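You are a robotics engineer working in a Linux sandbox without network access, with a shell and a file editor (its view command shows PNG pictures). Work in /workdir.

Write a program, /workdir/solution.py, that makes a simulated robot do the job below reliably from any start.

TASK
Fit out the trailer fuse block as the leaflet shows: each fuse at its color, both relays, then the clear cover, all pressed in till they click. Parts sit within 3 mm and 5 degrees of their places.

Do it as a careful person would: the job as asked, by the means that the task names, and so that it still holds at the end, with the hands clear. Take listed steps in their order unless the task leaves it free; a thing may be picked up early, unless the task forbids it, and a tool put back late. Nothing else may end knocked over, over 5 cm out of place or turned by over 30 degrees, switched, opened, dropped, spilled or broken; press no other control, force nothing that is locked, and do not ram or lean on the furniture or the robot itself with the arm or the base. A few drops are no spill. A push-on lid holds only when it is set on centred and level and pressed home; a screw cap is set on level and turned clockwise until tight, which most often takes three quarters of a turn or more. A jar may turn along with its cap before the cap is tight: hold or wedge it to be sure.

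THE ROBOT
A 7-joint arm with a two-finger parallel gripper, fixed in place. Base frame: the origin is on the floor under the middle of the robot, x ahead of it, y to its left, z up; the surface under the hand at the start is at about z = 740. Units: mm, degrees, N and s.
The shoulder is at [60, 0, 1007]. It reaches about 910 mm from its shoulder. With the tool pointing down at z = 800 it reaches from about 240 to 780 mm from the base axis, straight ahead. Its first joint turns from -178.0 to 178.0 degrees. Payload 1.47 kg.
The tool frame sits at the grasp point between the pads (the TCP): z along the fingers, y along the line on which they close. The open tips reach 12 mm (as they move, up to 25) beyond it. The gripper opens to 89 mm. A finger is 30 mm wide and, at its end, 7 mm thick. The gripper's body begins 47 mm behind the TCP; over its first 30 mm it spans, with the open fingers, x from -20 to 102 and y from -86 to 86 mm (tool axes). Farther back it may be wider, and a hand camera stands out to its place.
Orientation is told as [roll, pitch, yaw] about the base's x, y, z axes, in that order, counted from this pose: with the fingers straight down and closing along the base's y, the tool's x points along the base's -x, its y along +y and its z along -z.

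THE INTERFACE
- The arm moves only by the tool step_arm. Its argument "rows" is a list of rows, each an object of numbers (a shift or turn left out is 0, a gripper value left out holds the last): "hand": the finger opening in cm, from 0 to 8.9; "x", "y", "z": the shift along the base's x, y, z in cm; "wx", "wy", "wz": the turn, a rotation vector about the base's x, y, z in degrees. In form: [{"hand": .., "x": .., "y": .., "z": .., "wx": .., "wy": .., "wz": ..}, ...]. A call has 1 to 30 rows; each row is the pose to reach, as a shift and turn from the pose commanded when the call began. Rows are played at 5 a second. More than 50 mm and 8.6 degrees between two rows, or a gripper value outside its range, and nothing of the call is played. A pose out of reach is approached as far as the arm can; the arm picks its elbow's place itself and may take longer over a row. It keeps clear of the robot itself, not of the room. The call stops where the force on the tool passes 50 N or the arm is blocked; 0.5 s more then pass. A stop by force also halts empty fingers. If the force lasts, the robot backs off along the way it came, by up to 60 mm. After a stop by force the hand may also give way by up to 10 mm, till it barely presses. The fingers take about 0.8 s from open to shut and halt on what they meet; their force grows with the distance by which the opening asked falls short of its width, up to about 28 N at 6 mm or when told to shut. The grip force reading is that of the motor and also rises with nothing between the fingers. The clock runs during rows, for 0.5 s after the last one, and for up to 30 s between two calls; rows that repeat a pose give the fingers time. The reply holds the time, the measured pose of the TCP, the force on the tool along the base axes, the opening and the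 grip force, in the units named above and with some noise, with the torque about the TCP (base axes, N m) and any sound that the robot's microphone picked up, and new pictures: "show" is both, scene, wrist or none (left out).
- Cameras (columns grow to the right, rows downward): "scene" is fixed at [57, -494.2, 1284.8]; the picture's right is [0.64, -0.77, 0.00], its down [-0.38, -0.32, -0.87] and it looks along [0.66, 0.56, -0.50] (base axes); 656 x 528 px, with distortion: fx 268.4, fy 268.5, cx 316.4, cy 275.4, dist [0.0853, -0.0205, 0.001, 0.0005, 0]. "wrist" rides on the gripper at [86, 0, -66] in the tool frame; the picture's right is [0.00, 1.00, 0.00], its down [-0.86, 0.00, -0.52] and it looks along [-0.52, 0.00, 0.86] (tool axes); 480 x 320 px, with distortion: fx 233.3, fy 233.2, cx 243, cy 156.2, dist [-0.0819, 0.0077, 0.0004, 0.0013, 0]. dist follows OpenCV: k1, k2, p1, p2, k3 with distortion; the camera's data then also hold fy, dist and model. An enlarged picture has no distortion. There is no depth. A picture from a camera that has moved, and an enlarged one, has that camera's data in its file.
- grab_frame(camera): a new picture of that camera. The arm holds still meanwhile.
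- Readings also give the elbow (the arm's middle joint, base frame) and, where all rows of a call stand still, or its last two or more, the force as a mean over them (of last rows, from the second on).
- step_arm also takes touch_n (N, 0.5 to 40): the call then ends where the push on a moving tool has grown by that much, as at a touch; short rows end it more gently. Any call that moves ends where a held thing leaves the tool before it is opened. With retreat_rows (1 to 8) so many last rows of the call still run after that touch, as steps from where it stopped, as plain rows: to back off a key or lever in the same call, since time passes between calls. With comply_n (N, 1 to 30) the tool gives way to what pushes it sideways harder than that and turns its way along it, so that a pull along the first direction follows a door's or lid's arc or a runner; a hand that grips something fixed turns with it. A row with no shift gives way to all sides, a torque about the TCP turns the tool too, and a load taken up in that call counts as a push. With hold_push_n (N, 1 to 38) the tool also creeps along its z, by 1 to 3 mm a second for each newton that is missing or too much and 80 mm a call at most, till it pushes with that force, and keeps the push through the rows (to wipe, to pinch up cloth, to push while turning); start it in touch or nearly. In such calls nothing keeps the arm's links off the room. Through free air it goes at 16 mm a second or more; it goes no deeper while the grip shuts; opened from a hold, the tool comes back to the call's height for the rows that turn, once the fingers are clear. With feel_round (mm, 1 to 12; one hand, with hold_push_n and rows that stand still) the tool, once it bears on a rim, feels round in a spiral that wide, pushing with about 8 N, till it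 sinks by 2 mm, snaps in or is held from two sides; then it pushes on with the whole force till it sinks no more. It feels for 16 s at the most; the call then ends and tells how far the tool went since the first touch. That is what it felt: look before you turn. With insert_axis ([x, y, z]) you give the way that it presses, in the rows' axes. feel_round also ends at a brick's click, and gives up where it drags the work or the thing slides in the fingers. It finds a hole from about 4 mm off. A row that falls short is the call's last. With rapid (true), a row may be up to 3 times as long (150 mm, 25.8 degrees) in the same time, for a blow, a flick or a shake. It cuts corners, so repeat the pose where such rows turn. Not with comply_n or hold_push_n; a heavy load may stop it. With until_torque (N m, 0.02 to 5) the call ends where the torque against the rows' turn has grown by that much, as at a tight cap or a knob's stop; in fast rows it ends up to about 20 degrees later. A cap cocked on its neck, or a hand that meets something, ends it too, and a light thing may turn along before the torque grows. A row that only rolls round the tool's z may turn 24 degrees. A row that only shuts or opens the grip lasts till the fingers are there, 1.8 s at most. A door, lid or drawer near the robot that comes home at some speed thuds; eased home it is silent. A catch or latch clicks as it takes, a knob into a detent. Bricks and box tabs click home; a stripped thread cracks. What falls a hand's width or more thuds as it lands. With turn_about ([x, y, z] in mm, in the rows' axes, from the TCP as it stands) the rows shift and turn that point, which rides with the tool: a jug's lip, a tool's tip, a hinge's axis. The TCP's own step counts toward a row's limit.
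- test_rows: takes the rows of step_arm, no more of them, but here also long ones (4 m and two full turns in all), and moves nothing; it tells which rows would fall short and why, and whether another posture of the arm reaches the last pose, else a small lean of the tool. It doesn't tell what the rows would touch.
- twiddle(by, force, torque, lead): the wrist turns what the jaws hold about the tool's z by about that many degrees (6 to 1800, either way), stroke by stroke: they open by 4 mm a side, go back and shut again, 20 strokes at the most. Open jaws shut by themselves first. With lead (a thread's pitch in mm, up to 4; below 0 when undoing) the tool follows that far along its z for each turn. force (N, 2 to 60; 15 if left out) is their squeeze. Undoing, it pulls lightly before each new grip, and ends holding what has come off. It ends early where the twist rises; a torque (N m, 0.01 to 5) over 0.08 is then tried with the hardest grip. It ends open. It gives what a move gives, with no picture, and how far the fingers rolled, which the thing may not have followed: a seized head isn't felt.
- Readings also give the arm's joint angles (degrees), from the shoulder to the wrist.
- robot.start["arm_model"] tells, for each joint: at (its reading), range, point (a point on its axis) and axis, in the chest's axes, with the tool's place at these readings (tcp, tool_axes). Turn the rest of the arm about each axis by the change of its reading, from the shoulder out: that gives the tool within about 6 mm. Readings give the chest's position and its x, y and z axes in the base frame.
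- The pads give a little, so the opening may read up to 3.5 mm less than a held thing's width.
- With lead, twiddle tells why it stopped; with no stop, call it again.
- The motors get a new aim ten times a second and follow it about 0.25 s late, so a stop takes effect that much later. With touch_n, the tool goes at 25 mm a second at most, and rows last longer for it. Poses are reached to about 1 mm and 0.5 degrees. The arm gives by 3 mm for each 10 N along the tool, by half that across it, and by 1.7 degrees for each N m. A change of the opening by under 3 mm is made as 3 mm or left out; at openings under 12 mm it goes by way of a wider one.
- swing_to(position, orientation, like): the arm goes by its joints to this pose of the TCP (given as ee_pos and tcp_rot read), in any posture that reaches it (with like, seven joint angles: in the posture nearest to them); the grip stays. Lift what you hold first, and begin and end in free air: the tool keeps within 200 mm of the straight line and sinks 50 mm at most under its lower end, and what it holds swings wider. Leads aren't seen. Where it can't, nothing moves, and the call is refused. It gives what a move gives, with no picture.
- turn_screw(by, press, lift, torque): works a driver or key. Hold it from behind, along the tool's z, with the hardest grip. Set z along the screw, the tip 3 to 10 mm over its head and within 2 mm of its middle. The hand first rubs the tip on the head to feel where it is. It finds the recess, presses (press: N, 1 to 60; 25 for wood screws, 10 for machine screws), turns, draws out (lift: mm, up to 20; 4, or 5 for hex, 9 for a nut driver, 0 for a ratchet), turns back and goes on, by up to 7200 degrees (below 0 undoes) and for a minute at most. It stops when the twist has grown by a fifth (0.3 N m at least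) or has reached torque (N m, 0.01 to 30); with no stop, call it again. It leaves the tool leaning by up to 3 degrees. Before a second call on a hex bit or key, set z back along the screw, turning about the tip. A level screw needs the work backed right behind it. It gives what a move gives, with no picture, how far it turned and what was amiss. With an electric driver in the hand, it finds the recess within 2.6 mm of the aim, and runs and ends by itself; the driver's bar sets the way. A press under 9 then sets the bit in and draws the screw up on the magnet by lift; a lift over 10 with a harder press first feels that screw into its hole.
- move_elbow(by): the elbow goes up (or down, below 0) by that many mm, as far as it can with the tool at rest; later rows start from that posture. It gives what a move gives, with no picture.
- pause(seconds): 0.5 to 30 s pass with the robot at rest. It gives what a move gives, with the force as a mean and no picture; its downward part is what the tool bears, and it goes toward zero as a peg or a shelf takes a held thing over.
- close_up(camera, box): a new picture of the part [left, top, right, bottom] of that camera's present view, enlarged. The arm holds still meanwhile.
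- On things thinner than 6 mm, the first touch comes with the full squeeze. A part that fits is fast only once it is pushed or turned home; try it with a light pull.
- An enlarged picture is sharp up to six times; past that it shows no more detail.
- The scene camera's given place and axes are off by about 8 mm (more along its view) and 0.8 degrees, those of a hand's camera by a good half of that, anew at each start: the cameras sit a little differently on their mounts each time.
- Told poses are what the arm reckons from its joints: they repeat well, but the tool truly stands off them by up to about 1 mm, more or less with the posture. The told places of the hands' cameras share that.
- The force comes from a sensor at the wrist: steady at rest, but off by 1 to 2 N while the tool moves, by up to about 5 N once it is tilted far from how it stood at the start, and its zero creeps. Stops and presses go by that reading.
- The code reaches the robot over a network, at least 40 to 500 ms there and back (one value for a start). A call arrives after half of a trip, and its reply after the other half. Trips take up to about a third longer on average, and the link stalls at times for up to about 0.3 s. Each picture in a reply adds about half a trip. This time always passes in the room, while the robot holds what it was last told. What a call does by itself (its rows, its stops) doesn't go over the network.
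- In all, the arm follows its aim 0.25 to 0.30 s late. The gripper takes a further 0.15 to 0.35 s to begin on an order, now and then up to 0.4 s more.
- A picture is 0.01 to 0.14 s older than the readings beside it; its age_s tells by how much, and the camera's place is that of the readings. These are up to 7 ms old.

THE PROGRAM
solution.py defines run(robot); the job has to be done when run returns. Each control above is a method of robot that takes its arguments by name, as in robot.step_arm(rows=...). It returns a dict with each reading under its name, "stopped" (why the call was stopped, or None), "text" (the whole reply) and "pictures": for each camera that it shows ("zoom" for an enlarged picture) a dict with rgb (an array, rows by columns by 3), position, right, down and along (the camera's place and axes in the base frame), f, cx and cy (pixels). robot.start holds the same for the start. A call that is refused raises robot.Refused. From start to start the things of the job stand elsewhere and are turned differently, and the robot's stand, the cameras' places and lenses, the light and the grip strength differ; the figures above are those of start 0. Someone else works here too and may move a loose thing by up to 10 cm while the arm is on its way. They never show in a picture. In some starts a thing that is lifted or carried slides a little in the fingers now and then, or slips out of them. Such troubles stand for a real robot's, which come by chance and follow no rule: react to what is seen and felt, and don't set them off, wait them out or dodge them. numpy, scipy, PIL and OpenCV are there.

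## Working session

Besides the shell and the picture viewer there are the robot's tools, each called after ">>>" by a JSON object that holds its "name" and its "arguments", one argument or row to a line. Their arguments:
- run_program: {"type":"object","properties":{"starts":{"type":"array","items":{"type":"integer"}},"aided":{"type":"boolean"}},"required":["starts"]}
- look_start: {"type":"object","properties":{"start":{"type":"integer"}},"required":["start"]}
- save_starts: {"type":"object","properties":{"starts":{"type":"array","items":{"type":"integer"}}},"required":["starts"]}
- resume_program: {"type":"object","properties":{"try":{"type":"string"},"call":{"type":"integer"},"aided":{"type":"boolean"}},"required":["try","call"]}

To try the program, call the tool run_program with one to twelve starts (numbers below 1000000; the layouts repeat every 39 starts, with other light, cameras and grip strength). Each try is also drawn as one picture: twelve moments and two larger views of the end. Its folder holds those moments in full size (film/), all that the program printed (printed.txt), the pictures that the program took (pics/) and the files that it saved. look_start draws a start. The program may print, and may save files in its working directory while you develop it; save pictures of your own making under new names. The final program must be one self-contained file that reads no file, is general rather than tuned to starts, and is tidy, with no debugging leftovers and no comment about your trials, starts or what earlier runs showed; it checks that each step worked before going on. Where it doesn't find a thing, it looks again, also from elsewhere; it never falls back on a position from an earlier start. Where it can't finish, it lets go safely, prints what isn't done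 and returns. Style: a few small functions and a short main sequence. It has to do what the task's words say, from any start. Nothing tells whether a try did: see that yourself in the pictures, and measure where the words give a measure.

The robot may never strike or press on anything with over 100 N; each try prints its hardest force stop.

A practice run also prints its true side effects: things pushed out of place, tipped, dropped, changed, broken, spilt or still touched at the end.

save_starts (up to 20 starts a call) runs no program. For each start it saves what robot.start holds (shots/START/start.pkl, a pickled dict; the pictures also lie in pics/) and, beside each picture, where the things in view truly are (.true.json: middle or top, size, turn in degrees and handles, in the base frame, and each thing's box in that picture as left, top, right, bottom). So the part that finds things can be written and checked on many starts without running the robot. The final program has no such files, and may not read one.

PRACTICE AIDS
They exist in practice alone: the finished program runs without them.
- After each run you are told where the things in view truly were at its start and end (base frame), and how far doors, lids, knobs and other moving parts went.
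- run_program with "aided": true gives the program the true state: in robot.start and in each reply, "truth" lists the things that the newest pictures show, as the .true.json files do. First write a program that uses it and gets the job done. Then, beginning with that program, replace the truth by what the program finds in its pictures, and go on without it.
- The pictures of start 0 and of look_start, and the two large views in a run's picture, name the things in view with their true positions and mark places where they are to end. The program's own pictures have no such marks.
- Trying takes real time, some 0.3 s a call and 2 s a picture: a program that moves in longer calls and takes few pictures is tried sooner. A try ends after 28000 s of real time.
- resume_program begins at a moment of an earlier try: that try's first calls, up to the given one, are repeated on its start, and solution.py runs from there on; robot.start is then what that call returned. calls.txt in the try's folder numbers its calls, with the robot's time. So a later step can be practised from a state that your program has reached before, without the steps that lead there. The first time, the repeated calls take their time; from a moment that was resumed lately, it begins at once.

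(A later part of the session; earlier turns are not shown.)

```bash
cd /workdir && cat src/e_plan.py src/b_block.py
```

```text
# ---------------------------------------------------------------- planning grasps

HOVER = 45 * Z
TIP_GAP = 0.8


@dataclass
class Transfer:
    """A way to take a part and set it down: the tool's pose in the part's frame, and where the part ends."""
    grasp: np.ndarray
    width: float
    opening: float
    goal: np.ndarray
    pick_posture: np.ndarray
    place_posture: np.ndarray


def up_across(axis):
    """The steepest upward direction that is square to `axis`."""
    return unit(Z - axis * axis[..., 2:])


def grasps_across(shape, pose, axis):
    """Tool poses, in the part's frame, that close along one of its axes: at many leans and offsets."""
    closing = pose[:3, axis]
    up = up_across(closing)
    level = np.cross(closing, up)
    sideways = np.linspace(-75, 75, 7) if shape is COVER else (0, 6, -6, 12, -12)
    lean, sign, side, lift = grid(np.radians(np.arange(-66, 67, 4)), (1, -1), sideways, (0, 5, 10, 15)).T[..., None]
    along, across = level * np.sin(lean) - up * np.cos(lean), sign * closing
    tips = pose[:3, 3] + 8 * along + side * level + lift * up
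    tools = pose_of(np.stack([np.cross(across, along), across, along], -1), tips - tip_length(shape.size[axis]) * along)
    return inverse(pose) @ tools


def kept_above(grasps, pose, floor, width, opening):
    """The grasps, shifted on the part at `pose` so that the finger tips stay above `floor`."""
    tools = pose @ grasps
    lowest = carry(tools, grid((-15, 15), (-opening / 2 - 7, opening / 2 + 7), [tip_length(width)]))[..., 2].min(1)
    up = up_across(tools[:, :3, 1])
    return inverse(pose) @ shift(up * np.maximum(floor - lowest, 0)[:, None] / up[:, 2:]) @ tools


def pad_area(shape, grasps, axis):
    """How much of the part's side lies under a finger."""
    spans = [[0] if k == axis else np.linspace(-0.47, 0.47, 31 if side > 100 else 11) * side for k, side in enumerate(shape.size)]
    x, _, z = np.moveaxis(carry(inverse(grasps), grid(*spans)), -1, 0)
    tip = tip_length(shape.size[axis])
    return ((np.abs(x) < 15) & (z < tip) & (z > tip - 35)).mean(1) * shape.size.prod() / shape.size[axis]


def hand_gaps(room, tools, opening, touching=("table",)):
    """Gaps round the fingers, which may come close to `touching`, and round the rest of the hand."""
    fingers, hand = finger_balls(opening), hand_balls(opening)
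    return (room.clearance(carry(tools, fingers[:, :3]), 0, touching),
            room.clearance(carry(tools, hand[:, :3]), hand[:, 3]))


def transfer_options(room, shape, pose, goal, floor):
    """Grasps that are free both at `pose` and at `goal`, as (cost, grasp, width, opening, goal)."""
    for axis, spare in product((0,) if shape is COVER else (0, 1), (12, 6)):
        if abs(pose[2, axis]) > 0.6 or abs(goal[2, axis]) > 0.6:
            continue
        width, opening = shape.size[axis], shape.size[axis] + spare
        grasps = grasps_across(shape, pose, axis)
        grasps = grasps[(goal @ grasps)[:, 2, 2] < -0.35]
        for frame, level in ((pose, TABLE + TIP_GAP), (goal, floor)):
            grasps = kept_above(grasps, frame, level, width, opening)
        area = pad_area(shape, grasps, axis)
        grasps, area = grasps[area > 42], area[area > 42]
        fingers, hand = np.min([hand_gaps(room, pose @ grasps, opening),
                                *(hand_gaps(room, goal @ grasps, gap, ("table", "bar")) for gap in (width, opening))], 0)
        lean = np.degrees(np.arccos(-np.array([(frame @ grasps)[:, 2, 2] for frame in (pose, goal)]).clip(-1, 1)))
        off_middle = norm(carry(grasps, 15 * Z))
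        costs = (6000 / area + 6 * (6 - fingers).clip(0) + 3 * (10 - hand).clip(0) + 0.3 * lean.sum(0)
                 + 0.5 * off_middle + 3 * (12 - spare))
        for index in np.flatnonzero((fingers > 1) & (hand > 3)):
            yield costs[index], grasps[index], width, opening, goal


def plan_transfer(arm, shape, pose, goals, floor):
    """The best way to bring a part from `pose` to one of `goals`, or None."""
    options = sorted((option for goal in goals for option in transfer_options(arm.room, shape, pose, goal, floor)),
                     key=lambda option: option[0])
    reach = [norm(carry(pose @ option[1], -247 * Z) - arm.chain.shoulder) for option in options]
    options = [option for option, distance in zip(options, reach) if distance < 722]
    for first in range(0, min(len(options), 600), 100):
        batch = options[first:first + 100]
        picks, pick_costs = arm.approaches(np.array([pose @ option[1] for option in batch]), HOVER)
        places, place_costs = arm.approaches(np.array([option[4] @ option[1] for option in batch]), HOVER)
        costs = np.array([option[0] for option in batch]) + 0.4 * (pick_costs + place_costs) + 0.05 * norm(picks - places)
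        best = costs.argmin()
        if np.isfinite(costs[best]):
            return Transfer(*batch[best][1:], picks[best], places[best])
    return None


def fingertip_poses(point, leans, outward):
    """Poses of the shut fingers with their lowest edge on `point`, leaning outward by each of `leans`."""
    poses = []
    for lean, yaw in product(leans, range(0, 360, 30)):
        tool = turn(lean * np.cross(outward, Z)) @ turn(yaw * Z) @ pose_of(FINGERS_DOWN)
        corners = carry(tool, grid((-15, 15), (-7, 7), [tip_length(0)]))
        lowest = corners[corners[:, 2] < corners[:, 2].min() + 0.5].mean(0)
        poses.append(shift(point - lowest) @ tool)
    return np.array(poses)


def plan_slide(arm, shape, pose):
    """How to slide a part into the open or into reach with a finger on its top: tool pose, posture, shift."""
    outline = carry(pose, np.vstack([shape.points, shape.corners]))
    top = np.r_[pose[:2, 3], pose[2, 3] + (shape.size / 2 / np.maximum(np.abs(pose[2, :3]), 1e-6)).min()]
    outward = unit((top - arm.chain.shoulder) * [1, 1, 0])
    headings = np.radians(np.arange(0, 360, 10))
    slides = np.vstack([length * np.c_[np.cos(headings), np.sin(headings), 0 * headings] for length in (30, 60, 110)])
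    swept = outline + slides[:, None, None] * np.linspace(0.15, 1, 8)[:, None, None]
    gaps = arm.room.clearance(swept * [1, 1, 0] + (TABLE + 5) * Z, 0, ("table",))
    too_far = (norm((top + slides - arm.chain.shoulder)[:, :2]) - 680).clip(0)
    costs = too_far + 0.1 * norm(slides) - gaps[:, -1].clip(0, 25) - 2 * gaps.clip(-10, 4).sum(1)
    tools = fingertip_poses(top, (0, 15, 25, 35), outward)
    postures, awkward = arm.approaches(tools, HOVER)
    awkward += 150 * norm(tools[:, :2, 2])
    for slide in slides[np.argsort(costs)[:12]]:
        gaps = np.min([hand_gaps(arm.room, shift(share * slide) @ tools, 0) for share in (0, 0.5, 1)], (0, 1))
        total = np.where(gaps > 1.5, awkward - 10 * gaps.clip(0, 6), np.inf)
        if np.isfinite(total.min()):
            return tools[total.argmin()], postures[total.argmin()], slide
    return None


# ---------------------------------------------------------------- finding the block
# The block's frame lies on the table under the middle of its row of sockets:
# x points away from the label, y along the row toward the first fuse.

FUSE_ROWS = 91.8 - 24.0 * np.arange(5)
RELAY_ROWS = (-42.1, -85.0)
LABEL = np.array([[-40.9, row - 0.2, 25.3] for row in FUSE_ROWS])
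BAR_TOP = 47.0


def block_boxes(block):
    spans = {"board": ((-61, 76), 137, 11), "wires": ((25, 68), 127, 24), "base": ((-52, 33), 117, 25),
             "bar": ((-26, 26), 111, BAR_TOP)}
    return {name: Box(block @ shift([(near + far) / 2, 0, top / 2]), (far - near, 2 * half, top))
            for name, ((near, far), half, top) in spans.items()}


def block_pattern(scale):
    """A plain drawing of the block from above."""
    image = np.full((170, 300, 3), (180, 170, 155), np.uint8)
    patches = [((-62, 74), (-137, 137), (170, 130, 90)), ((-53, 32), (-117, 117), (55, 55, 60)),
               ((55, 66), (-125, 85), (50, 50, 50)), ((-52, -32), (-117, 117), (220, 220, 220))]
    patches += [((-50, -34), (row - 10, row + 10), (140, 120, 90)) for row in FUSE_ROWS]
    patches += [((-14, 14), (row - 4, row + 4), (95, 80, 50)) for row in FUSE_ROWS]
    patches += [((-14, 14), (row - 12, row + 12), (110, 90, 55)) for row in RELAY_ROWS]
    for (x0, x1), (y0, y1), colour in patches:
        image[round(85 + x0):round(85 + x1), round(150 + y0):round(150 + y1)] = colour
    return cv2.resize(image, None, fx=1 / scale, fy=1 / scale, interpolation=cv2.INTER_AREA)


def match_block(view, around, size, yaws, scale):
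    """The pose near `around` at which the picture is most like the block, and how much so."""
    pattern, found = block_pattern(scale), []
    border = np.median(view.rgb, (0, 1)).tolist()
    for yaw in yaws:
        frame = around @ turn(yaw * Z)
        image = view.laid_flat(view.rgb, frame @ shift(28 * Z), (size, size), scale, border, cv2.INTER_LINEAR)
        likeness = cv2.matchTemplate(image, pattern, cv2.TM_CCOEFF_NORMED)
        place = np.unravel_index(likeness.argmax(), likeness.shape)
        offset = (place + np.divide(pattern.shape[:2], 2)) * scale - size / 2
        found.append((likeness.max(), frame @ shift([*offset, 0])))
    return max(found, key=lambda match: match[0])
```

```bash
cd /workdir && cat src/c_vision.py src/d_find.py
```

```text
# ---------------------------------------------------------------- colours
# A tint is (red against blue, green against both) on a log scale, counted from the table's.

TINTS = {"table": [(0, 0)], "wood": [(0.42, 0.04), (0.72, 0.13)], "paper": [(-0.11, -0.025)],
         "relay": [(-0.21, -0.04)], "cover": [(-0.15, 0.017)], "purple": [(-0.3, -0.35)],
         "green": [(-0.3, 0.4)], "blue": [(-0.75, -0.1)], "red": [(0.6, -0.38), (1.1, -0.6)],
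         "yellow": [(0.62, 0.22), (1.1, 0.42)], "orange": [(0.68, -0.07), (1.1, 0.03), (1.6, 0.17)]}
FUSE_COLOURS = ("green", "blue", "yellow", "red", "orange")


def blurred(image, sigma):
    return cv2.GaussianBlur(image, (0, 0), sigma)


def log_colours(view):
    return np.log(view.rgb.astype(np.float32) + 8)


def tints_of(view):
    """Each pixel's tint. Where red is overexposed, it is taken to be at least as on the table."""
    red, green, blue = np.moveaxis(blurred(log_colours(view), 1.2), -1, 0)
    warmth, greenness = view.camera.table_tint
    red = np.where(red > np.log(250), np.maximum(red, green + warmth / 2 - greenness), red)
    return np.stack([red - blue - warmth, green - (red + blue) / 2 - greenness], -1)


def likeness(view, name):
    """How much each pixel has the tint `name` rather than another one, from 0 to 1."""
    warmth, greenness = np.moveaxis(tints_of(view), -1, 0)
    rivals = ("table", "wood") if name == "paper" else set(TINTS) - {name, "paper"}
    own, other = (np.min([np.hypot(warmth - a, 3.5 * (greenness - b)) for key in keys for a, b in TINTS[key]], 0)
                  for keys in ([name], rivals))
    like = np.clip(0.5 + (other - own) / 0.12, 0, 1)
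    if name in ("relay", "paper"):
        grey = blurred(view.rgb.mean(-1), 1.2)
        like *= np.clip((grey / np.median(grey) - 0.52) / 0.15, 0, 1)
    return like.astype(np.float32)


def silhouette(view, boxes):
    """The pixels that these boxes take up."""
    mask = np.zeros(view.rgb.shape[:2], np.uint8)
    for box in boxes:
        corners = np.clip(view.project(box.corners()), -20000, 20000).round().astype(np.int32)
        cv2.fillConvexPoly(mask, cv2.convexHull(corners), 1)
    return mask > 0


def tidied(view, mask, thinnest):
    """The mask without its holes and specks, and without what is thinner than `thinnest` mm."""
    mask = mask.astype(np.uint8)
    for operation, width in ((cv2.MORPH_CLOSE, thinnest / 2), (cv2.MORPH_OPEN, thinnest)):
        side = int(width * view.focal / (view.pose[2, 3] - TABLE)) | 1
        mask = cv2.morphologyEx(mask, operation, cv2.getStructuringElement(cv2.MORPH_ELLIPSE, (side, side)))
    return mask


def blobs(view, name, height, thinnest, areas, hidden=()):
    """Middles of the patches of a tint whose area lies within `areas`, laid onto the level at `height`."""
    mask = tidied(view, (likeness(view, name) > 0.5) & ~silhouette(view, hidden), thinnest)
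    middles = []
    for contour in cv2.findContours(mask, cv2.RETR_EXTERNAL, cv2.CHAIN_APPROX_SIMPLE)[0]:
        outline = view.on_level(cv2.convexHull(contour)[:, 0], height)
        moments = cv2.moments(outline[:, :2].astype(np.float32))
        if areas[0] < moments["m00"] < areas[1]:
            middles.append(np.array([moments["m10"] / moments["m00"], moments["m01"] / moments["m00"], height]))
    return middles


def clutter(view, hidden, cleared):
    """A map of the heights of what is not bare table; `hidden` boxes block the sight, `cleared` ones count as gone."""
    ignored = silhouette(view, [*hidden, *cleared])
    things = (likeness(view, "table") < 0.25) & ~ignored
    heights = Room.WOOD * tidied(view, things, 3)
    heights[tidied(view, things & (likeness(view, "wood") < 0.3), 6) > 0] = Room.PARTS
    heights[silhouette(view, hidden)] = 255
    heights[silhouette(view, cleared)] = 0
    return view.laid_flat(heights, Room.MAP, Room.MAP_SIZE)


def calibrate(camera, views, block):
    """Refines the block's pose and the camera's mounting by the label's coloured squares.

    Returns the pose and the colours in the order of the sockets.
    """
    sightings = []
    for view, colour in product(views, FUSE_COLOURS):
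        for middle in blobs(view, colour, TABLE + LABEL[0, 2], 0.8, (270, 430)):
            place = carry(inverse(block), middle)
            if abs(place[0] - LABEL[0, 0]) < 14 and LABEL[-1, 1] - 20 < place[1] < LABEL[0, 1] + 20:
                sightings.append((view, colour, view.project(middle), place[1]))
    rows = {colour: [row for _, seen, _, row in sightings if seen == colour] for colour in FUSE_COLOURS}
    if min(map(len, rows.values())) < 2:
        raise Setback("the label is not in clear view")
    colours = sorted(rows, key=lambda colour: -np.median(rows[colour]))

    def misfit(values):
        camera.correction = shift(values[:3]) @ turn(values[3:6])
        squares = carry(block @ flat_pose(*values[6:8], 0, values[8]), LABEL)
        errors = [(view.on_level(pixel, squares[0, 2]) - squares[colours.index(colour)])[:2]
                  for view, colour, pixel, _ in sightings]
        return np.r_[np.ravel(errors), values[:3] / 12, values[3:6] / 1.2]

    values = least_squares(misfit, np.zeros(9), loss="soft_l1", f_scale=0.4).x
    if np.median(np.abs(misfit(values))) > 0.7:
        raise Setback("the label does not fit the block")
    return block @ flat_pose(*values[6:8], 0, values[8]), colours


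# ---------------------------------------------------------------- fitting shapes to pictures

class Shape:
    """A box, with blades below it, as points along its edges. Its frame is at the box's middle."""

    def __init__(self, size, blades=(), blade_width=0.0, blade_length=0.0, clear=False):
        self.size, self.blade_length, self.clear = np.array(size, float), blade_length, clear
        half, edges = self.size / 2, []
        for axis, first, second in product(range(3), (-1, 1), (-1, 1)):
            along, one, other = np.roll(np.eye(3), -axis, 0) * [[1], [first], [second]]
            count = int(np.ceil(9 * half[axis] / half.max()))
            for share in (np.arange(count) + 0.5) / count * 1.8 - 0.9:
                edges.append([(share * along + one + other) * half, along, one, other])
        for (x, y), side in product(blades, (-0.5, 0.5)):
            for share in (0.2, 0.45, 0.7):
                edges.append([[x + side * blade_width, y, -half[2] - share * blade_length], Z, 0 * Z, 0 * Z])
            edges.append([[x + side * 2, y, -half[2] - blade_length], X, 0 * Z, 0 * Z])
        self.points, self.along, *self.faces = np.array(edges, float).transpose(1, 0, 2)
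        self.is_blade = norm(self.faces[0]) == 0
        tips = [[x + side * blade_width, y, -half[2] - blade_length] for x, y in blades for side in (-0.5, 0.5)]
        self.corners = np.vstack([Box(np.eye(4), size).corners(), *tips])

    def hull(self, pose, margin=0.0):
        """A box round the whole thing."""
        return Box(pose @ shift(-self.blade_length / 2 * Z), self.size + self.blade_length * Z + 2 * margin)

    def seen_from(self, eyes):
        """How well each edge point shows from each eye, and whether it lies on the outline."""
        sight = unit(eyes[:, None] - self.points)
        one, other = ((sight * face).sum(-1) for face in self.faces)
        outline = one * other < 0
        weight = np.where(outline, 1, np.clip(np.minimum(one, other) / 0.3, 0.5 * self.clear, 0.6))
        rays, starts = sight[:, self.is_blade] + 1e-9, self.points[self.is_blade]
        near, far = (-self.size / 2 - starts) / rays, (self.size / 2 - starts) / rays
        weight[:, self.is_blade] = np.maximum(np.minimum(near, far).max(-1), 0) > np.maximum(near, far).min(-1)
        return weight * np.sqrt(1 - np.minimum((sight * self.along).sum(-1) ** 2, 1)), outline


FUSE = Shape((29.2, 8.9, 21.6), grid((-8, 8), [0]), 8.0, 12.7)
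RELAY = Shape((30.0, 24.0, 27.0), grid((-8.5, 8.5), (-6.8, 6.8)), 6.3, 11.0)
COVER = Shape((59.0, 227.0, 51.0), clear=True)
SHEET = Shape((1.0, 420.0, 297.0))
ON_TABLE, UPRIGHT, FREELY = (1, 1, 0, 0, 0, 1), (1, 1, 1, 0, 0, 1), (1,) * 6


def edge_field(view, like, sigma):
    """Per pixel: the edge's strength as a doubled-angle vector, and the slope of the likeness."""
    image = blurred(np.dstack([log_colours(view), like]), sigma)
    down, right = (2.5 * sigma * slope for slope in np.gradient(image, axis=(0, 1)))
    doubled = np.stack([(right ** 2 - down ** 2)[..., :3].sum(-1), 2 * (right * down)[..., :3].sum(-1)], -1)
    step = np.sqrt(norm(doubled))[..., None] + 1e-6
    return np.dstack([doubled / (step * (step + 0.2)), right[..., 3], down[..., 3]]).astype(np.float32)


def agreement(shape, poses, view, field):
    """For each pose: the support that the picture gives its edges, and how much of them is in view."""
    relative = inverse(view.pose) @ poses
    weight, outline = shape.seen_from(-np.einsum("nij,ni->nj", relative[:, :3, :3], relative[:, :3, 3]))
    points, along = carry(relative, shape.points), shape.along @ np.swapaxes(relative[:, :3, :3], 1, 2)
    spots = points[..., :2] / np.maximum(points[..., 2:], 1)
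    normal = unit(along[..., :2] - spots * along[..., 2:])[..., ::-1] * (1, -1)
    inward = np.sign((normal * (relative[:, None, :2, 3] / relative[:, None, 2:3, 3] - spots)).sum(-1))
    pixels = (view.centre + view.focal * spots).astype(np.float32)
    weight *= (np.abs(pixels / view.rgb.shape[1::-1] - 0.5) < 0.495).all(-1)
    values = cv2.remap(field, pixels, None, cv2.INTER_LINEAR)
    nx, ny = np.moveaxis(normal, -1, 0)
    edge = np.maximum(values[..., 0] * (nx * nx - ny * ny) + values[..., 1] * 2 * nx * ny, 0)
    colour = outline * inward * (values[..., 2] * nx + values[..., 3] * ny)
    return (weight * (edge + 0.5 * colour)).sum(1), weight.sum(1)


def fit(shape, tint, views, poses, freedom, scales, axes=np.eye(3)):
    """Moves each of `poses` till the shape's edges lie on the pictures' edges, from coarse to fine.

    `freedom` tells which shifts and turns along `axes` are allowed. Returns the best pose and its quality.
    """
    poses, likes = np.reshape(poses, (-1, 4, 4)), [likeness(view, tint) for view in views]
    steps = np.array(freedom) * np.repeat([1, 130 / shape.size.max()], 3)

    def moved(start, change):
        result = turn(change[:, 3:] @ axes.T) @ start
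        result[:, :3, 3] = start[:, :3, 3] + change[:, :3] @ axes.T
        return result

    def scores(candidates):
        support, shown = np.sum([agreement(shape, candidates, *pair) for pair in zip(views, fields)], 0)
        return support - 0.3 * shown, support / (shown + 5)

    for scale in scales:
        sigmas = [max(1, scale * view.focal / norm((view.pose - poses[0])[:3, 3])) for view in views]
        fields = [edge_field(*parts) for parts in zip(views, likes, sigmas)]
        for spread in scale * np.geomspace(1.3, 0.4, 8):
            change = RANDOM.normal(0, spread, (len(poses), 32, 6)) * steps
            score = scores(moved(np.repeat(poses, 32, 0), change.reshape(-1, 6)))[0].reshape(-1, 32)
            best = np.argsort(-score, 1)[:, :5, None]
            poses = moved(poses, np.take_along_axis(change, best, 1).mean(1))
        poses = poses[np.argsort(-scores(poses)[0])[:max(3, len(poses) // 3)]]
    return poses[0], scores(poses[:1])[1][0]


# ---------------------------------------------------------------- finding the loose things

LYING, ON_EDGE, ON_HEAD = turn(90 * X), turn(90 * Y), turn(180 * X)
STANCES = (LYING, 360), (ON_EDGE, 360), (np.eye(4), 180), (ON_HEAD, 180)


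def resting(shape, pose):
    """The pose moved up or down till the shape touches the table."""
    return shift((TABLE - carry(pose, shape.corners)[:, 2].min()) * Z) @ pose


def meeting_point(views, points):
    """The place nearest to the rays from each view through its point."""
    eyes = np.array([view.pose[:3, 3] for view in views])
    rays = unit(np.array(points) - eyes)
    across = np.eye(3) - rays[:, :, None] * rays[:, None, :]
    return np.linalg.solve(across.sum(0), np.einsum("nij,nj->i", across, eyes))


def fit_level(shape, tint, views, pose):
    """Fits once more; what is nearly level, or nearly on the table, is taken to be exactly so."""
    axis = pose[:3, np.abs(pose[2, :3]).argmax()]
    freedom = FREELY
    if abs(axis[2]) > np.cos(np.radians(8 if shape is COVER else 5)):
        levelled = turn(np.degrees(np.cross(axis * np.sign(axis[2]), Z))) @ pose
        pose, freedom = pose_of(levelled[:3, :3], pose[:3, 3]), UPRIGHT
        if abs((resting(shape, pose) - pose)[2, 3]) < 3:
            pose, freedom = resting(shape, pose), ON_TABLE
    return fit(shape, tint, views, pose, freedom, (0.8, 0.4))


def fit_part(shape, tint, views, middle):
    """The pose of a fuse or relay near `middle`, however it lies or stands, and the quality of the fit."""
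    starts = [flat_pose(*middle, yaw) @ stance for stance, arc in STANCES for yaw in range(0, arc, 30)]
    pose = fit(shape, tint, views, starts, FREELY, (3, 1.6, 0.8))[0]
    starts = [pose @ turn(yaw * Z) @ stance for stance, arc in STANCES for yaw in range(0, arc, 90)]
    return fit_level(shape, tint, views, fit(shape, tint, views, starts, FREELY, (1, 0.7, 0.4))[0])


def fit_cover(views, middle):
    starts = [flat_pose(*middle, yaw) for yaw in range(0, 180, 15)]
    pose = fit(COVER, "cover", views, starts, UPRIGHT, (9, 5, 2.5))[0]
    return fit_level(COVER, "cover", views, fit(COVER, "cover", views, pose, FREELY, (2.5, 1.5, 0.8))[0])


def fit_leaflet(views, block):
    """A box that holds the leaflet, which stands behind the block and leans back, and the quality of the fit."""
    starts = [block @ flat_pose(x, y, 132, yaw) @ turn(27 * Y)
              for x, y, yaw in grid((190, 245, 300), range(-240, 241, 80), (-16, 0, 16))]
    sheet, quality = fit(SHEET, "paper", views, starts, ON_TABLE, (20, 10, 5, 2.5))
    return Box(sheet @ shift(72 * X), (150, 426, 303)), quality
```

```bash
cd /workdir && cat dev/build.sh dev/tail_debug.py dev/lg.sh dev/calls.sh dev/held.py; cat dev/rl.py; ls runs | tail -20
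```

```text
#!/bin/bash
cd /workdir; cat src/[a-y]_*.py "$@" > solution.py; python -m py_compile solution.py && wc -l solution.py


# ---- debug harness
import pickle, functools, time as _time, traceback
_LOG=open('log.txt','w'); _PICS=[]; _STATE={}
def _fmt(x):
    if isinstance(x,np.ndarray):
        if x.shape==(4,4): return 'P(%s r%s)'%(x[:3,3].round(1).tolist(),turn_between(np.eye(4),x).round(0).astype(int).tolist())
        return str(x.round(1).tolist()) if x.size<10 else 'arr%s'%(x.shape,)
    if isinstance(x,(float,np.floating)): return '%.2f'%x
    if isinstance(x,(tuple,list)): return '('+', '.join(_fmt(y) for y in x[:4])+')'
    if isinstance(x,Part): return x.name
    if isinstance(x,Transfer): return 'T(grasp %s z%s w%.0f o%.0f goal %s q%s q%s)'%(carry(x.grasp,25*Z).round(1).tolist(),x.grasp[:3,2].round(2).tolist(),x.width,x.opening,_fmt(x.goal),x.pick_posture.round().astype(int).tolist(),x.place_posture.round().astype(int).tolist())
    if isinstance(x,(str,int,bool,type(None))): return str(x)
    return ''
def _say(*a): print(*a,file=_LOG,flush=True)
def _trace(owner,name,args=True):
    f=owner[name] if isinstance(owner,dict) else getattr(owner,name)
    @functools.wraps(f)
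    def g(*a,**k):
        t=_time.process_time()
        try: r=f(*a,**k)
        except Setback as e: _say(name,'!!',e); raise
        _say(name,*[_fmt(x) for x in a if args and _fmt(x)],'->',_fmt(r),'[pic %d call %d cpu %.1f]'%(len(_PICS),_STATE['n'],_time.process_time()-t)); _STATE.setdefault('ev',[]).append((name,len(_PICS),r if name in('fit_part','fit_cover','check_place','seen_in_hand') else None)); return r
    if isinstance(owner,dict): owner[name]=g
    else: setattr(owner,name,g)
for _n in 'match_block calibrate fit_leaflet fit_part fit_cover plan_transfer plan_slide seen_in_hand pick_up carry_over'.split(): _trace(globals(),_n,False)
for _n in 'touch_down check_place insert press_home slide_out lay_out put_down install'.split(): _trace(globals(),_n)
_trace(Bench,'inspect')
class _Robot:
    def __init__(s,r): s._r=r; s.start=r.start; s.Refused=r.Refused; _STATE['n']=0
    def __getattr__(s,n):
        f=getattr(s._r,n)
        def g(**k):
            _STATE['n']+=1
            r=f(**k)
            if n=='close_up': _PICS.append((r['pictures']['zoom'],_STATE['bench'].arm.pose,r.get('truth')))
            else:
                ex=[l[:110] for l in r['text'].split('\n') if l.split(':')[0] not in('time','ee_pos','tcp_rot','contact_force','wrist_torque','grip_width','finger_force','joint angles','elbow','chest position','chest axes',"joints allow a turn about the tool's z of",'stops so far','mean force')]
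                _say('    .',_STATE['n'],n[:5],{a:b for a,b in k.items() if a not in('rows','position','orientation','like')} or '',r['time'],r['ee_pos'],r['tcp_rot'],'F',r['contact_force'],'w',r['grip_width'],np.round(r['joint angles']).astype(int).tolist(),ex or '')
            return r
        return g
_init=Bench.__init__
def _binit(s,*a): _STATE['bench']=s; _init(s,*a)
Bench.__init__=_binit
def _snapshot(b,name):
    pickle.dump(dict(block=b.block,guesses=b.guesses,fitted=b.fitted,boxes={k:(v.pose,v.size) for k,v in b.room.boxes.items()},heights=b.room.heights,
        correction=b.camera.correction,tint=b.camera.table_tint,start={k:v for k,v in _STATE.setdefault('start0',b.arm.robot.start).items()},aim=b.arm.aim,time=b.arm.reply['time'],
        parts=[(p.name,p.tint,p.seat) for p in _STATE.get('parts',[])]),open('snap_%s.pkl'%name.replace(' ','_'),'wb'))
    _say('SNAP',name,'time',b.arm.reply['time'])
def _restore(robot,run,name):
    d=pickle.load(open('/workdir/runs/%s/snap_%s.pkl'%(run,name.replace(' ','_')),'rb'))
    now=robot.start; robot.start=d['start']; _STATE['start0']=d['start']
    b=Bench(Arm(robot,Room())); b.arm.reply=now if 'ee_pos' in now else robot.pause(seconds=0.5); b.arm.aim=b.arm.pose
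    b.block,b.guesses,b.fitted=d['block'],d['guesses'],d['fitted']; b.room.boxes={k:Box(*v) for k,v in d['boxes'].items()}
    b.room.note(d['heights']); b.camera.correction,b.camera.table_tint=d['correction'],d['tint']
    parts=_STATE['parts']=b.parts_list([t for n,t,s in d['parts'][:5]])
    return b,parts
_inst=install
def install(b,p): _snapshot(b,p.name); return _inst(b,p)
_gb=Bench.get_bearings
def _gb2(s):
    _STATE['parts']=_gb(s); return _STATE['parts']
Bench.get_bearings=_gb2
_run=run
def run(robot):
    try: globals().get('_experiment',_run)(_Robot(robot))
    finally:
        b=_STATE['bench']
        pickle.dump(dict(pics=_PICS,block=b.block,correction=b.camera.correction,tint=b.camera.table_tint,ev=_STATE.get('ev'),heights=b.room.heights,boxes={k:(v.pose,v.size) for k,v in b.room.boxes.items()}),open('data.pkl','wb'))
#!/bin/bash
# lg.sh run [from [to]] : events only, compact
awk -v a="${2:-^}" -v b="${3:-zzzz}" '$0~a{f=1} f&&$0~b{print;exit} f' /workdir/runs/$1/log.txt | grep -v -E '^    \.|^(seen_in|fit_part|match_b|carry_over|SNAP)' | sed -E 's/ cpu [0-9.]+\]/]/; s/T\(grasp.*-> None/ok/; s/ goal P\([^)]*\)//; s/^(touch_down|check_place [a-z0-9 ]*) P\([^)]*\)/\1/; s/\[pic /[p/; s/ call / c/; s/\.0([],])/\1/g; s/, /,/g' | cut -c1-${W:-170}
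#!/bin/bash
awk -v a=$2 -v b=$3 '/^    \. /{ if ($2>=a && $2<=b) print }' /workdir/runs/$1/log.txt | sed -E "s/^    \. //; s/stopped in row ([0-9]+): the force on the tool changed[^']*/touch@\1/; s/'insert_axis': \[0, 0, -1\]//; s/, /,/g; s/\[-?[0-9]+(,-?[0-9]+){6}\]//; s/'//g; s/step_ //" | cut -c1-${W:-200}
from rl import *
def things(R,n):
    th=R.truth(n); return th['things'] if isinstance(th,dict) else th
def pairs(R):
    ev=[(k,n) for k,n,r in R.d['ev'] if k in('seen_in_hand','pick_up')]
    return [(ev[i+1][1],ev[i+2][1]) for i in range(len(ev)-2) if [e[0] for e in ev[i:i+3]]==['pick_up','seen_in_hand','seen_in_hand']]
if __name__=='__main__':
 for run in sys.argv[1:]:
  R=RunData(run); exp=dict(R.ev('seen_in_hand')); print(run,len(pairs(R)))
  for n,m in pairs(R):
    o=[]
    for k in (n,m):
        T=R.tool(k); t=min(things(R,k) or [dict(name="none",centre=np.zeros(3),tilt=0,yaw=0)],key=lambda t:norm(np.array(t['centre'])-carry(T,25*Z)))
        o.append(carry(inverse(T),t['centre']))
    sh=COVER if 'cover' in t['name'] else RELAY if 'relay' in t['name'] else FUSE
    P=sh.hull(T@exp[m][0]).pose; tilt=np.degrees(np.arccos(P[2,2])); e=sh.hull(exp[m][0]).pose[:3,3]
    if norm(o[1]-e)>1.9 or abs(t['tilt']-tilt)>2.5: print('  ',n,m,t['name'],'first',(o[0]-e).round(1),'then',(o[1]-e).round(1),'world',(t['centre']-P[:3,3]).round(1),'tilt',t['tilt'],round(tilt),'yaw',t['yaw'])
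from lib import *
class RunData:
    def __init__(s,run):
        s.d=d=pickle.load(open(f'/workdir/runs/{run}/data.pkl','rb'))
        class C: correction=d['correction']; table_tint=d['tint']
        s.cam=C; s.block=d['block']
    def view(s,n): return View(s.d['pics'][n-1][0],s.cam)     # n = pic count after the shot
    def tool(s,n): return s.d['pics'][n-1][1]
    def truth(s,n): return s.d['pics'][n-1][2]
    def ev(s,name): return [(n,r) for k,n,r in s.d['ev'] if k==name]
def draw(v,shape,T,col=(0,0,255),im=None):
    im=v.rgb[:,:,::-1].copy() if im is None else im; w,_=shape.seen_from(carry(inverse(T),v.pose[:3,3])[None])
    for u,k in zip(v.project(carry(T,shape.points)),w[0]):
        if k>0.1 and abs(u).max()<1e4: cv2.circle(im,(int(u[0]*8),int(u[1]*8)),16,col,-1,cv2.LINE_AA,3)
    return im
def label(im,t):
    im=np.ascontiguousarray(im); cv2.putText(im,str(t),(5,25),0,0.8,(0,0,255),2); return im
009_start1
009_start10
009_start19
009_start2
009_start28
009_start3
009_start30
009_start31
010_start0
011_start0
012_start0
013_start0
014_start0
015_start0
016_start1
016_start10
016_start3
016_start4
016_start5
016_start6
```

```bash
cd /workdir && dev/lg.sh 016_start5 | sed -n 1,120p
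```

```text
calibrate -> (P([580.2,-39,740] r[0,0,0]),(green,blue,yellow,red)) [p12 c44]
fit_leaflet -> (,0.85) [p12 c44]
inspect green fuse [515.9,194.1,755] -> P([516.5,190.9,744.5] r[90,-10,-10]) [p16 c57]
plan_transfer -> None [p16 c57]
plan_transfer -> T(grasp [0,-0.7,-0.8] z[0,-0.99,-0.1] w29 o41 q[19,16,2,126,8,35,-62] q[-7,1,0,144,-11,34,91]) [p16 c57]
plan_transfer -> T(grasp [0,10.1,-2.2] z[0,-0.41,-0.91] w29 o41 q[65,33,-43,132,-44,62,145] q[3,19,-8,112,33,56,64]) [p16 c57]
check_place green fuse -> P([519,192.6,744.5] r[90,-10,-10]) [p17 c64]
touch_down 0 3 -> 0.29 [p17 c67]
pick_up -> P([-0.6,0,24.5] r[-74,-74,66]) [p17 c68]
touch_down 4 3 -> -0.10 [p19 c78]
lay_out green fuse P([516.5,190.9,744.5] r[90,-10,-10]) -> True [p19 c80]
inspect green fuse [450.3,-69.1,744.4] -> P([451.4,-68.7,744.5] r[1,127,127]) [p23 c92]
plan_transfer -> T(grasp [-0,10.1,-2.2] z[-0,-0.41,-0.91] w29 o41 q[64,34,-43,131,-43,62,145] q[3,19,-8,112,33,56,64]) [p23 c92]
check_place green fuse -> P([450.6,-68.2,744.5] r[1,127,127]) [p24 c101]
touch_down 4.18 3 -> -2.05 [p24 c104]
pick_up -> P([-10,0,27] r[-114,-114,24]) [p24 c106]
touch_down 0 4 -> 2.03 [p26 c118]
insert green fuse ok [p26 c122]
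touch_down 7 3 -> 1.60 [p26 c126]
press_home green fuse -> None [p26 c130]
install green fuse -> True [p26 c130]
inspect blue fuse [649.4,156,755] -> P([650.7,152.7,744.5] r[69,69,69]) [p30 c143]
plan_transfer -> None [p30 c143]
plan_transfer -> T(grasp [-0,-1.7,0.3] z[-0,-1,0.03] w29 o41 q[-21,45,45,92,-38,56,-143] q[14,3,-1,143,-3,35,-75]) [p30 c143]
plan_transfer -> T(grasp [0,10.1,-2.2] z[0,-0.41,-0.91] w29 o41 q[-24,25,3,131,60,75,-156] q[0,19,-8,111,32,58,62]) [p30 c143]
check_place blue fuse -> P([653.9,152.9,744.5] r[70,69,69]) [p31 c150]
touch_down 0 3 -> 0.41 [p31 c153]
pick_up -> P([0.5,0,23.8] r[-68,-68,70]) [p31 c154]
touch_down 4 3 -> -1.00 [p33 c164]
lay_out blue fuse P([650.7,152.7,744.5] r[69,69,69]) -> True [p33 c166]
inspect blue fuse [450.2,80.9,744.4] -> P([449.9,80.3,744.5] r[90,0,0]) [p37 c179]
plan_transfer -> T(grasp [0,10.1,-2.2] z[0,-0.41,-0.91] w29 o41 q[-24,24,4,131,61,75,-156] q[0,19,-8,111,32,58,62]) [p37 c179]
check_place blue fuse -> P([451.9,82.9,744.5] r[90,0,0]) [p38 c183]
touch_down 4.18 3 -> -0.45 [p38 c186]
pick_up !! the fingers stand 0 mm apart instead of 29
inspect blue fuse [449.9,80.3,744.5] -> P([445.3,-13.7,744.5] r[90,0,0]) [p43 c207]
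plan_transfer -> T(grasp [0,10.1,-2.2] z[-0,-0.41,-0.91] w29 o41 q[-70,37,39,123,34,71,-144] q[0,19,-8,111,32,58,62]) [p43 c207]
check_place blue fuse -> P([448.8,-13.1,744.5] r[90,1,1]) [p44 c211]
touch_down 4.18 3 -> 0.05 [p44 c214]
pick_up -> P([-10,0,27.3] r[-114,-114,24]) [p44 c216]
touch_down 0 4 -> 4.45 [p46 c228]
insert blue fuse ok [p46 c232]
touch_down 7 3 -> -6.80 [p46 c236]
press_home !! the blue fuse did not click
inspect blue fuse [580.2,28.8,792] -> P([582.3,6.3,791.6] r[90,2,2]) [p50 c252]
plan_transfer -> T(grasp [0,11.8,-2.2] z[0,-0.41,-0.91] w29 o41 q[-27,41,3,94,53,90,-139] q[0,19,-8,111,32,58,62]) [p50 c252]
check_place blue fuse -> P([584.5,5.9,791.6] r[90,2,2]) [p51 c256]
touch_down 0 3 -> -0.23 [p51 c259]
pick_up -> P([-11.7,0,27.3] r[-114,-114,24]) [p51 c260]
touch_down 0 4 -> 5.56 [p53 c271]
touch_down 0 4 -> 8.86 [p53 c276]
touch_down 0 4 -> 8.66 [p53 c281]
touch_down 0 4 -> 13.56 [p53 c285]
touch_down 0 4 -> 8.66 [p53 c289]
insert !! the blue fuse does not go in
touch_down 8 3 -> -0.31 [p53 c299]
put_down blue fuse P([-11.7,0,27.3] r[-114,-114,24]) -> None [p53 c299]
inspect blue fuse [450.3,-99.1,744.5] -> P([451.3,-100.6,744.5] r[19,118,118]) [p57 c314]
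plan_transfer -> T(grasp [-0,10.1,-2.2] z[-0,-0.41,-0.91] w29 o41 q[51,39,-39,119,-32,71,142] q[0,19,-8,111,32,58,62]) [p57 c314]
check_place blue fuse -> P([450.5,-99.5,744.5] r[18,118,118]) [p58 c323]
touch_down 4.18 3 -> -2.55 [p58 c326]
pick_up -> P([-10.3,0,27.4] r[-114,-114,24]) [p58 c328]
touch_down 0 4 -> 5.00 [p60 c339]
insert blue fuse ok [p60 c343]
touch_down 7 3 -> 0.90 [p60 c347]
press_home blue fuse -> None [p60 c352]
install blue fuse -> True [p60 c352]
inspect yellow fuse [764.3,313.8,755] -> P([768.4,312.8,745.4] r[15,125,128]) [p64 c365]
plan_transfer -> None [p64 c365]
plan_transfer -> None [p64 c365]
plan_transfer -> None [p64 c365]
plan_transfer -> None [p64 c365]
plan_transfer -> None [p64 c365]
lay_out yellow fuse P([768.4,312.8,745.4] r[15,125,128]) -> False [p64 c365]
plan_slide -> (P([769.2,325.1,776.6] r[123,123,21]),[25,69.1,-0.8,37.3,0.6,58.6,-65.5],[-110,0,0]) [p64 c365]
touch_down 6 3 -> -2.56 [p64 c374]
slide_out yellow fuse P([768.4,312.8,745.4] r[15,125,128]) -> None [p64 c376]
inspect yellow fuse [658.4,312.8,745.4] -> P([659.8,311.3,744.5] r[8,124,124]) [p68 c389]
plan_transfer -> None [p68 c389]
plan_transfer -> T(grasp [-0,-0.7,-0.8] z[0,-0.99,-0.1] w29 o35 q[30,55,-2,58,-4,70,-53] q[13,2,-3,143,-10,36,-72]) [p68 c389]
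plan_transfer -> T(grasp [0,10.1,-2.2] z[0,-0.41,-0.91] w29 o41 q[71,39,-37,118,-30,74,142] q[-3,20,-8,110,31,59,61]) [p68 c389]
check_place yellow fuse -> P([662.2,311.5,744.5] r[8,123,123]) [p69 c393]
touch_down 5.46 3 -> -3.11 [p69 c396]
pick_up -> P([0.8,0,24] r[-74,74,-66]) [p69 c398]
touch_down 4 3 -> -0.66 [p71 c409]
lay_out yellow fuse P([659.8,311.3,744.5] r[8,124,124]) -> True [p71 c411]
inspect yellow fuse [450.2,50.9,744.4] -> P([449.6,47,747] r[-4,121,126]) [p75 c426]
plan_transfer -> T(grasp [0,10.5,-2.8] z[0,-0.37,-0.93] w29 o41 q[71,38,-38,119,-31,74,148] q[-16,19,7,111,23,55,67]) [p75 c426]
check_place yellow fuse -> P([450.4,50.9,747] r[-6,122,127]) [p76 c435]
touch_down 4.35 3 -> -2.68 [p76 c438]
pick_up -> P([-10.8,0,25.8] r[-116,-116,22]) [p76 c440]
touch_down 0 4 -> 7.20 [p78 c452]
touch_down 0 4 -> 6.70 [p78 c457]
touch_down 0 4 -> 13.40 [p78 c461]
touch_down 0 4 -> 8.20 [p78 c465]
touch_down 0 4 -> 13.00 [p78 c469]
insert !! the yellow fuse does not go in
touch_down 8 3 -> 0.92 [p78 c479]
put_down yellow fuse P([-10.8,0,25.8] r[-116,-116,22]) -> None [p78 c479]
inspect yellow fuse [450.2,110.9,746.3] -> P([449.9,109.9,743.9] r[22,124,109]) [p82 c496]
plan_transfer -> T(grasp [0,8.2,-0.5] z[0,-0.53,-0.85] w29 o35 q[65,55,-38,90,-10,96,140] q[-9,22,-6,108,37,64,55]) [p82 c496]
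check_place yellow fuse -> P([450.6,110.8,743.9] r[22,124,108]) [p83 c505]
touch_down 1.29 3 -> 0.59 [p83 c508]
pick_up -> P([-8.8,0,29.6] r[-109,-110,30]) [p83 c510]
touch_down 0 4 -> 4.96 [p85 c522]
insert yellow fuse ok [p85 c526]
touch_down 7 3 -> 1.60 [p85 c530]
press_home yellow fuse -> None [p85 c534]
install yellow fuse -> True [p85 c534]
inspect red fuse [425.8,286.3,755] -> P([425.8,284.3,744.5] r[79,51,51]) [p89 c548]
plan_transfer -> T(grasp [-0,9.2,-0.4] z[-0,-0.53,-0.85] w29 o41 q[1,48,23,88,22,90,-141] q[-12,24,-5,106,36,66,53]) [p89 c548]
check_place red fuse -> P([427.6,286.4,744.5] r[79,51,51]) [p90 c553]
touch_down 4.29 3 -> -0.37 [p90 c556]
pick_up -> P([-7.5,0,29.3] r[-109,-109,31]) [p90 c558]
touch_down 0 4 -> 4.89 [p92 c569]
insert red fuse ok [p92 c573]
touch_down 7 3 -> 1.10 [p92 c577]
press_home red fuse -> None [p92 c582]
install red fuse -> True [p92 c582]
inspect orange fuse [528.2,123.8,755] -> P([529.3,119.3,744.5] r[64,-77,-77]) [p96 c596]
```

View /workdir/start0/pics/000_scene.png

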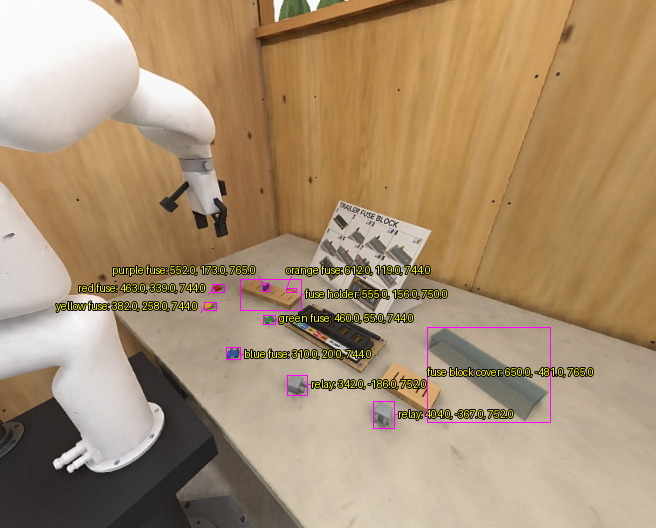

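```bash
cd /workdir && dev/calls.sh 016_start5 222 236; dev/calls.sh 016_start5 266 276; dev/calls.sh 016_start5 446 457; grep -n -E "^ *(22[0-9]|26[4-9]|44[4-9])\b" runs/016_start5/calls.txt | cut -c1-150; ls runs/016_start5
```

```text
222 swing  321.7 [576.1,28.3,890.5] [-28.5,-6.5,172.8] F [-0.2,-0.4,-0.1] w 29.2  
223 swing  323.2 [587.3,9.3,882.6] [-17.3,-16.7,136.4] F [-0.3,-0.2,-0.5] w 29.2  
224 swing  324.8 [580.3,7.9,862.8] [0.0,-24.0,90.0] F [-0.1,0.0,0.0] w 29.2  
226  326.1 [580.3,7.9,862.9] [0.0,-24.0,90.1] F [-0.3,0.0,0.0] w 29.2  
227 {touch_n: 7} 328.3 [580.7,8.3,827.8] [0.0,-24.0,90.1] F [0.2,0.0,0.1] w 29.2  
228 {touch_n: 4} 330.3 [581.0,8.5,822.3] [-0.1,-24.1,90.1] F [0.3,0.0,0.4] w 29.2  [touch@7]
229 {touch_n: 13} 332.2 [580.8,8.4,822.3] [0.0,-24.1,90.1] F [-0.1,0.4,1.4] w 29.2  [touch@6]
230  333.3 [580.9,8.4,822.3] [0.0,-24.2,90.1] F [-0.6,0.5,1.0] w 29.2  
231  335.1 [580.3,7.8,821.7] [0.0,-24.2,90.1] F [-0.3,-0.5,-0.4] w 40.8  
232  336.6 [580.3,8.7,866.8] [0.0,-24.1,90.1] F [-0.4,0.2,-0.4] w 40.8  
233  338.6 [580.4,8.6,867.0] [0.0,-24.1,90.1] F [-0.1,-0.2,-0.1] w 0.0  
234 swing  340.7 [580.1,28.9,872.2] [-0.2,-0.2,-179.8] F [-0.3,0.0,-0.1] w 0.0  
235 {touch_n: 6} 342.9 [580.3,28.5,841.0] [-0.3,-0.2,180.0] F [-0.3,0.0,-0.3] w 0.0  
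236 {touch_n: 3} 346.2 [580.2,28.6,824.3] [-0.3,-0.2,180.0] F [-0.1,-0.1,-0.1] w 0.0  
266 swing  388.6 [549.6,-61.5,863.3] [-20.8,-27.4,137.1] F [-0.1,0.0,0.1] w 29.2  
267 swing  390.4 [580.2,6.9,861.9] [-0.2,-23.9,90.0] F [-0.3,0.1,-0.2] w 29.2  
269  391.6 [580.3,6.7,862.0] [-0.2,-24.0,90.0] F [-0.3,-0.2,0.0] w 29.2  
270 {touch_n: 7} 393.9 [579.6,6.7,827.4] [-0.2,-24.0,90.0] F [-0.5,0.1,-0.3] w 29.2  
271 {touch_n: 4} 395.8 [580.4,6.9,822.8] [-0.2,-24.0,90.0] F [0.8,0.0,0.3] w 28.9  [touch@6]
272 {touch_n: 13} 397.9 [580.5,6.6,822.6] [-0.2,-24.2,90.3] F [-1.2,0.4,2.8] w 28.9  [touch@7]
273  398.9 [579.9,6.9,834.8] [0.0,-24.0,90.0] F [-0.2,-0.2,-0.5] w 28.9  
274  400.0 [579.9,3.8,834.7] [0.0,-24.0,90.0] F [0.1,0.0,-0.2] w 28.9  
275 {touch_n: 7} 401.2 [580.1,3.9,826.6] [0.0,-24.0,90.0] F [-0.3,-0.1,-0.3] w 28.9  
276 {touch_n: 4} 402.6 [580.4,3.7,826.1] [0.0,-24.0,90.0] F [-0.1,0.1,0.3] w 28.9  [touch@4]
446 swing  660.8 [526.9,-131.3,924.6] [-2.7,-0.3,70.1] F [-0.3,0.0,-0.3] w 29.6  
447 swing  661.9 [546.7,-100.4,889.8] [0.0,-10.0,75.3] F [1.1,0.2,0.5] w 29.6  
448 swing  663.0 [580.3,-14.4,861.4] [0.1,-21.4,90.2] F [0.3,0.3,0.1] w 29.2  
450  664.2 [579.9,-14.7,862.2] [-0.1,-21.4,90.1] F [0.6,0.3,-0.1] w 29.2  
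451 {touch_n: 7} 666.5 [580.1,-14.7,826.6] [-0.1,-21.4,90.1] F [-0.1,0.0,0.1] w 29.2  
452 {touch_n: 4} 668.1 [580.5,-14.9,824.3] [-0.1,-21.4,90.1] F [-0.2,0.3,0.9] w 29.2  [touch@5]
453 {touch_n: 13} 670.2 [581.1,-16.0,823.7] [-0.3,-21.8,90.1] F [-1.3,-1.7,2.8] w 29.2  [touch@7]
454  671.2 [579.8,-14.9,835.1] [0.0,-21.6,89.9] F [0.1,0.2,-0.2] w 29.2  
455  672.3 [579.9,-17.6,834.9] [0.0,-21.6,89.9] F [0.0,0.1,-0.4] w 29.2  
456 {touch_n: 7} 673.5 [579.6,-17.7,826.6] [0.1,-21.6,89.9] F [-0.1,0.1,-0.2] w 29.2  
457 {touch_n: 4} 675.0 [580.0,-17.6,823.8] [0.0,-21.7,89.7] F [0.2,0.5,0.4] w 29.2  [touch@4]
220:220 318.7 s swing_to
221:221 320.2 s swing_to
222:222 321.7 s swing_to
223:223 323.2 s swing_to
224:224 324.8 s swing_to
225:225 324.9 s close_up
226:226 326.1 s step_arm
227:227 328.3 s step_arm
228:228 330.3 s step_arm
229:229 332.2 s step_arm
264:264 385.5 s swing_to
265:265 386.9 s swing_to
266:266 388.6 s swing_to
267:267 390.4 s swing_to
268:268 390.5 s close_up
269:269 391.6 s step_arm
444:444 658.2 s swing_to
445:445 659.4 s swing_to
446:446 660.8 s swing_to
447:447 661.9 s swing_to
448:448 663.0 s swing_to
449:449 663.1 s close_up
calls.txt
data.pkl
film
film.png
log.txt
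pics
printed.txt
snap_blue_fuse.pkl
snap_cover.pkl
snap_green_fuse.pkl
snap_orange_fuse.pkl
snap_red_fuse.pkl
snap_relay_1.pkl
snap_relay_2.pkl
snap_yellow_fuse.pkl
solution.py
```

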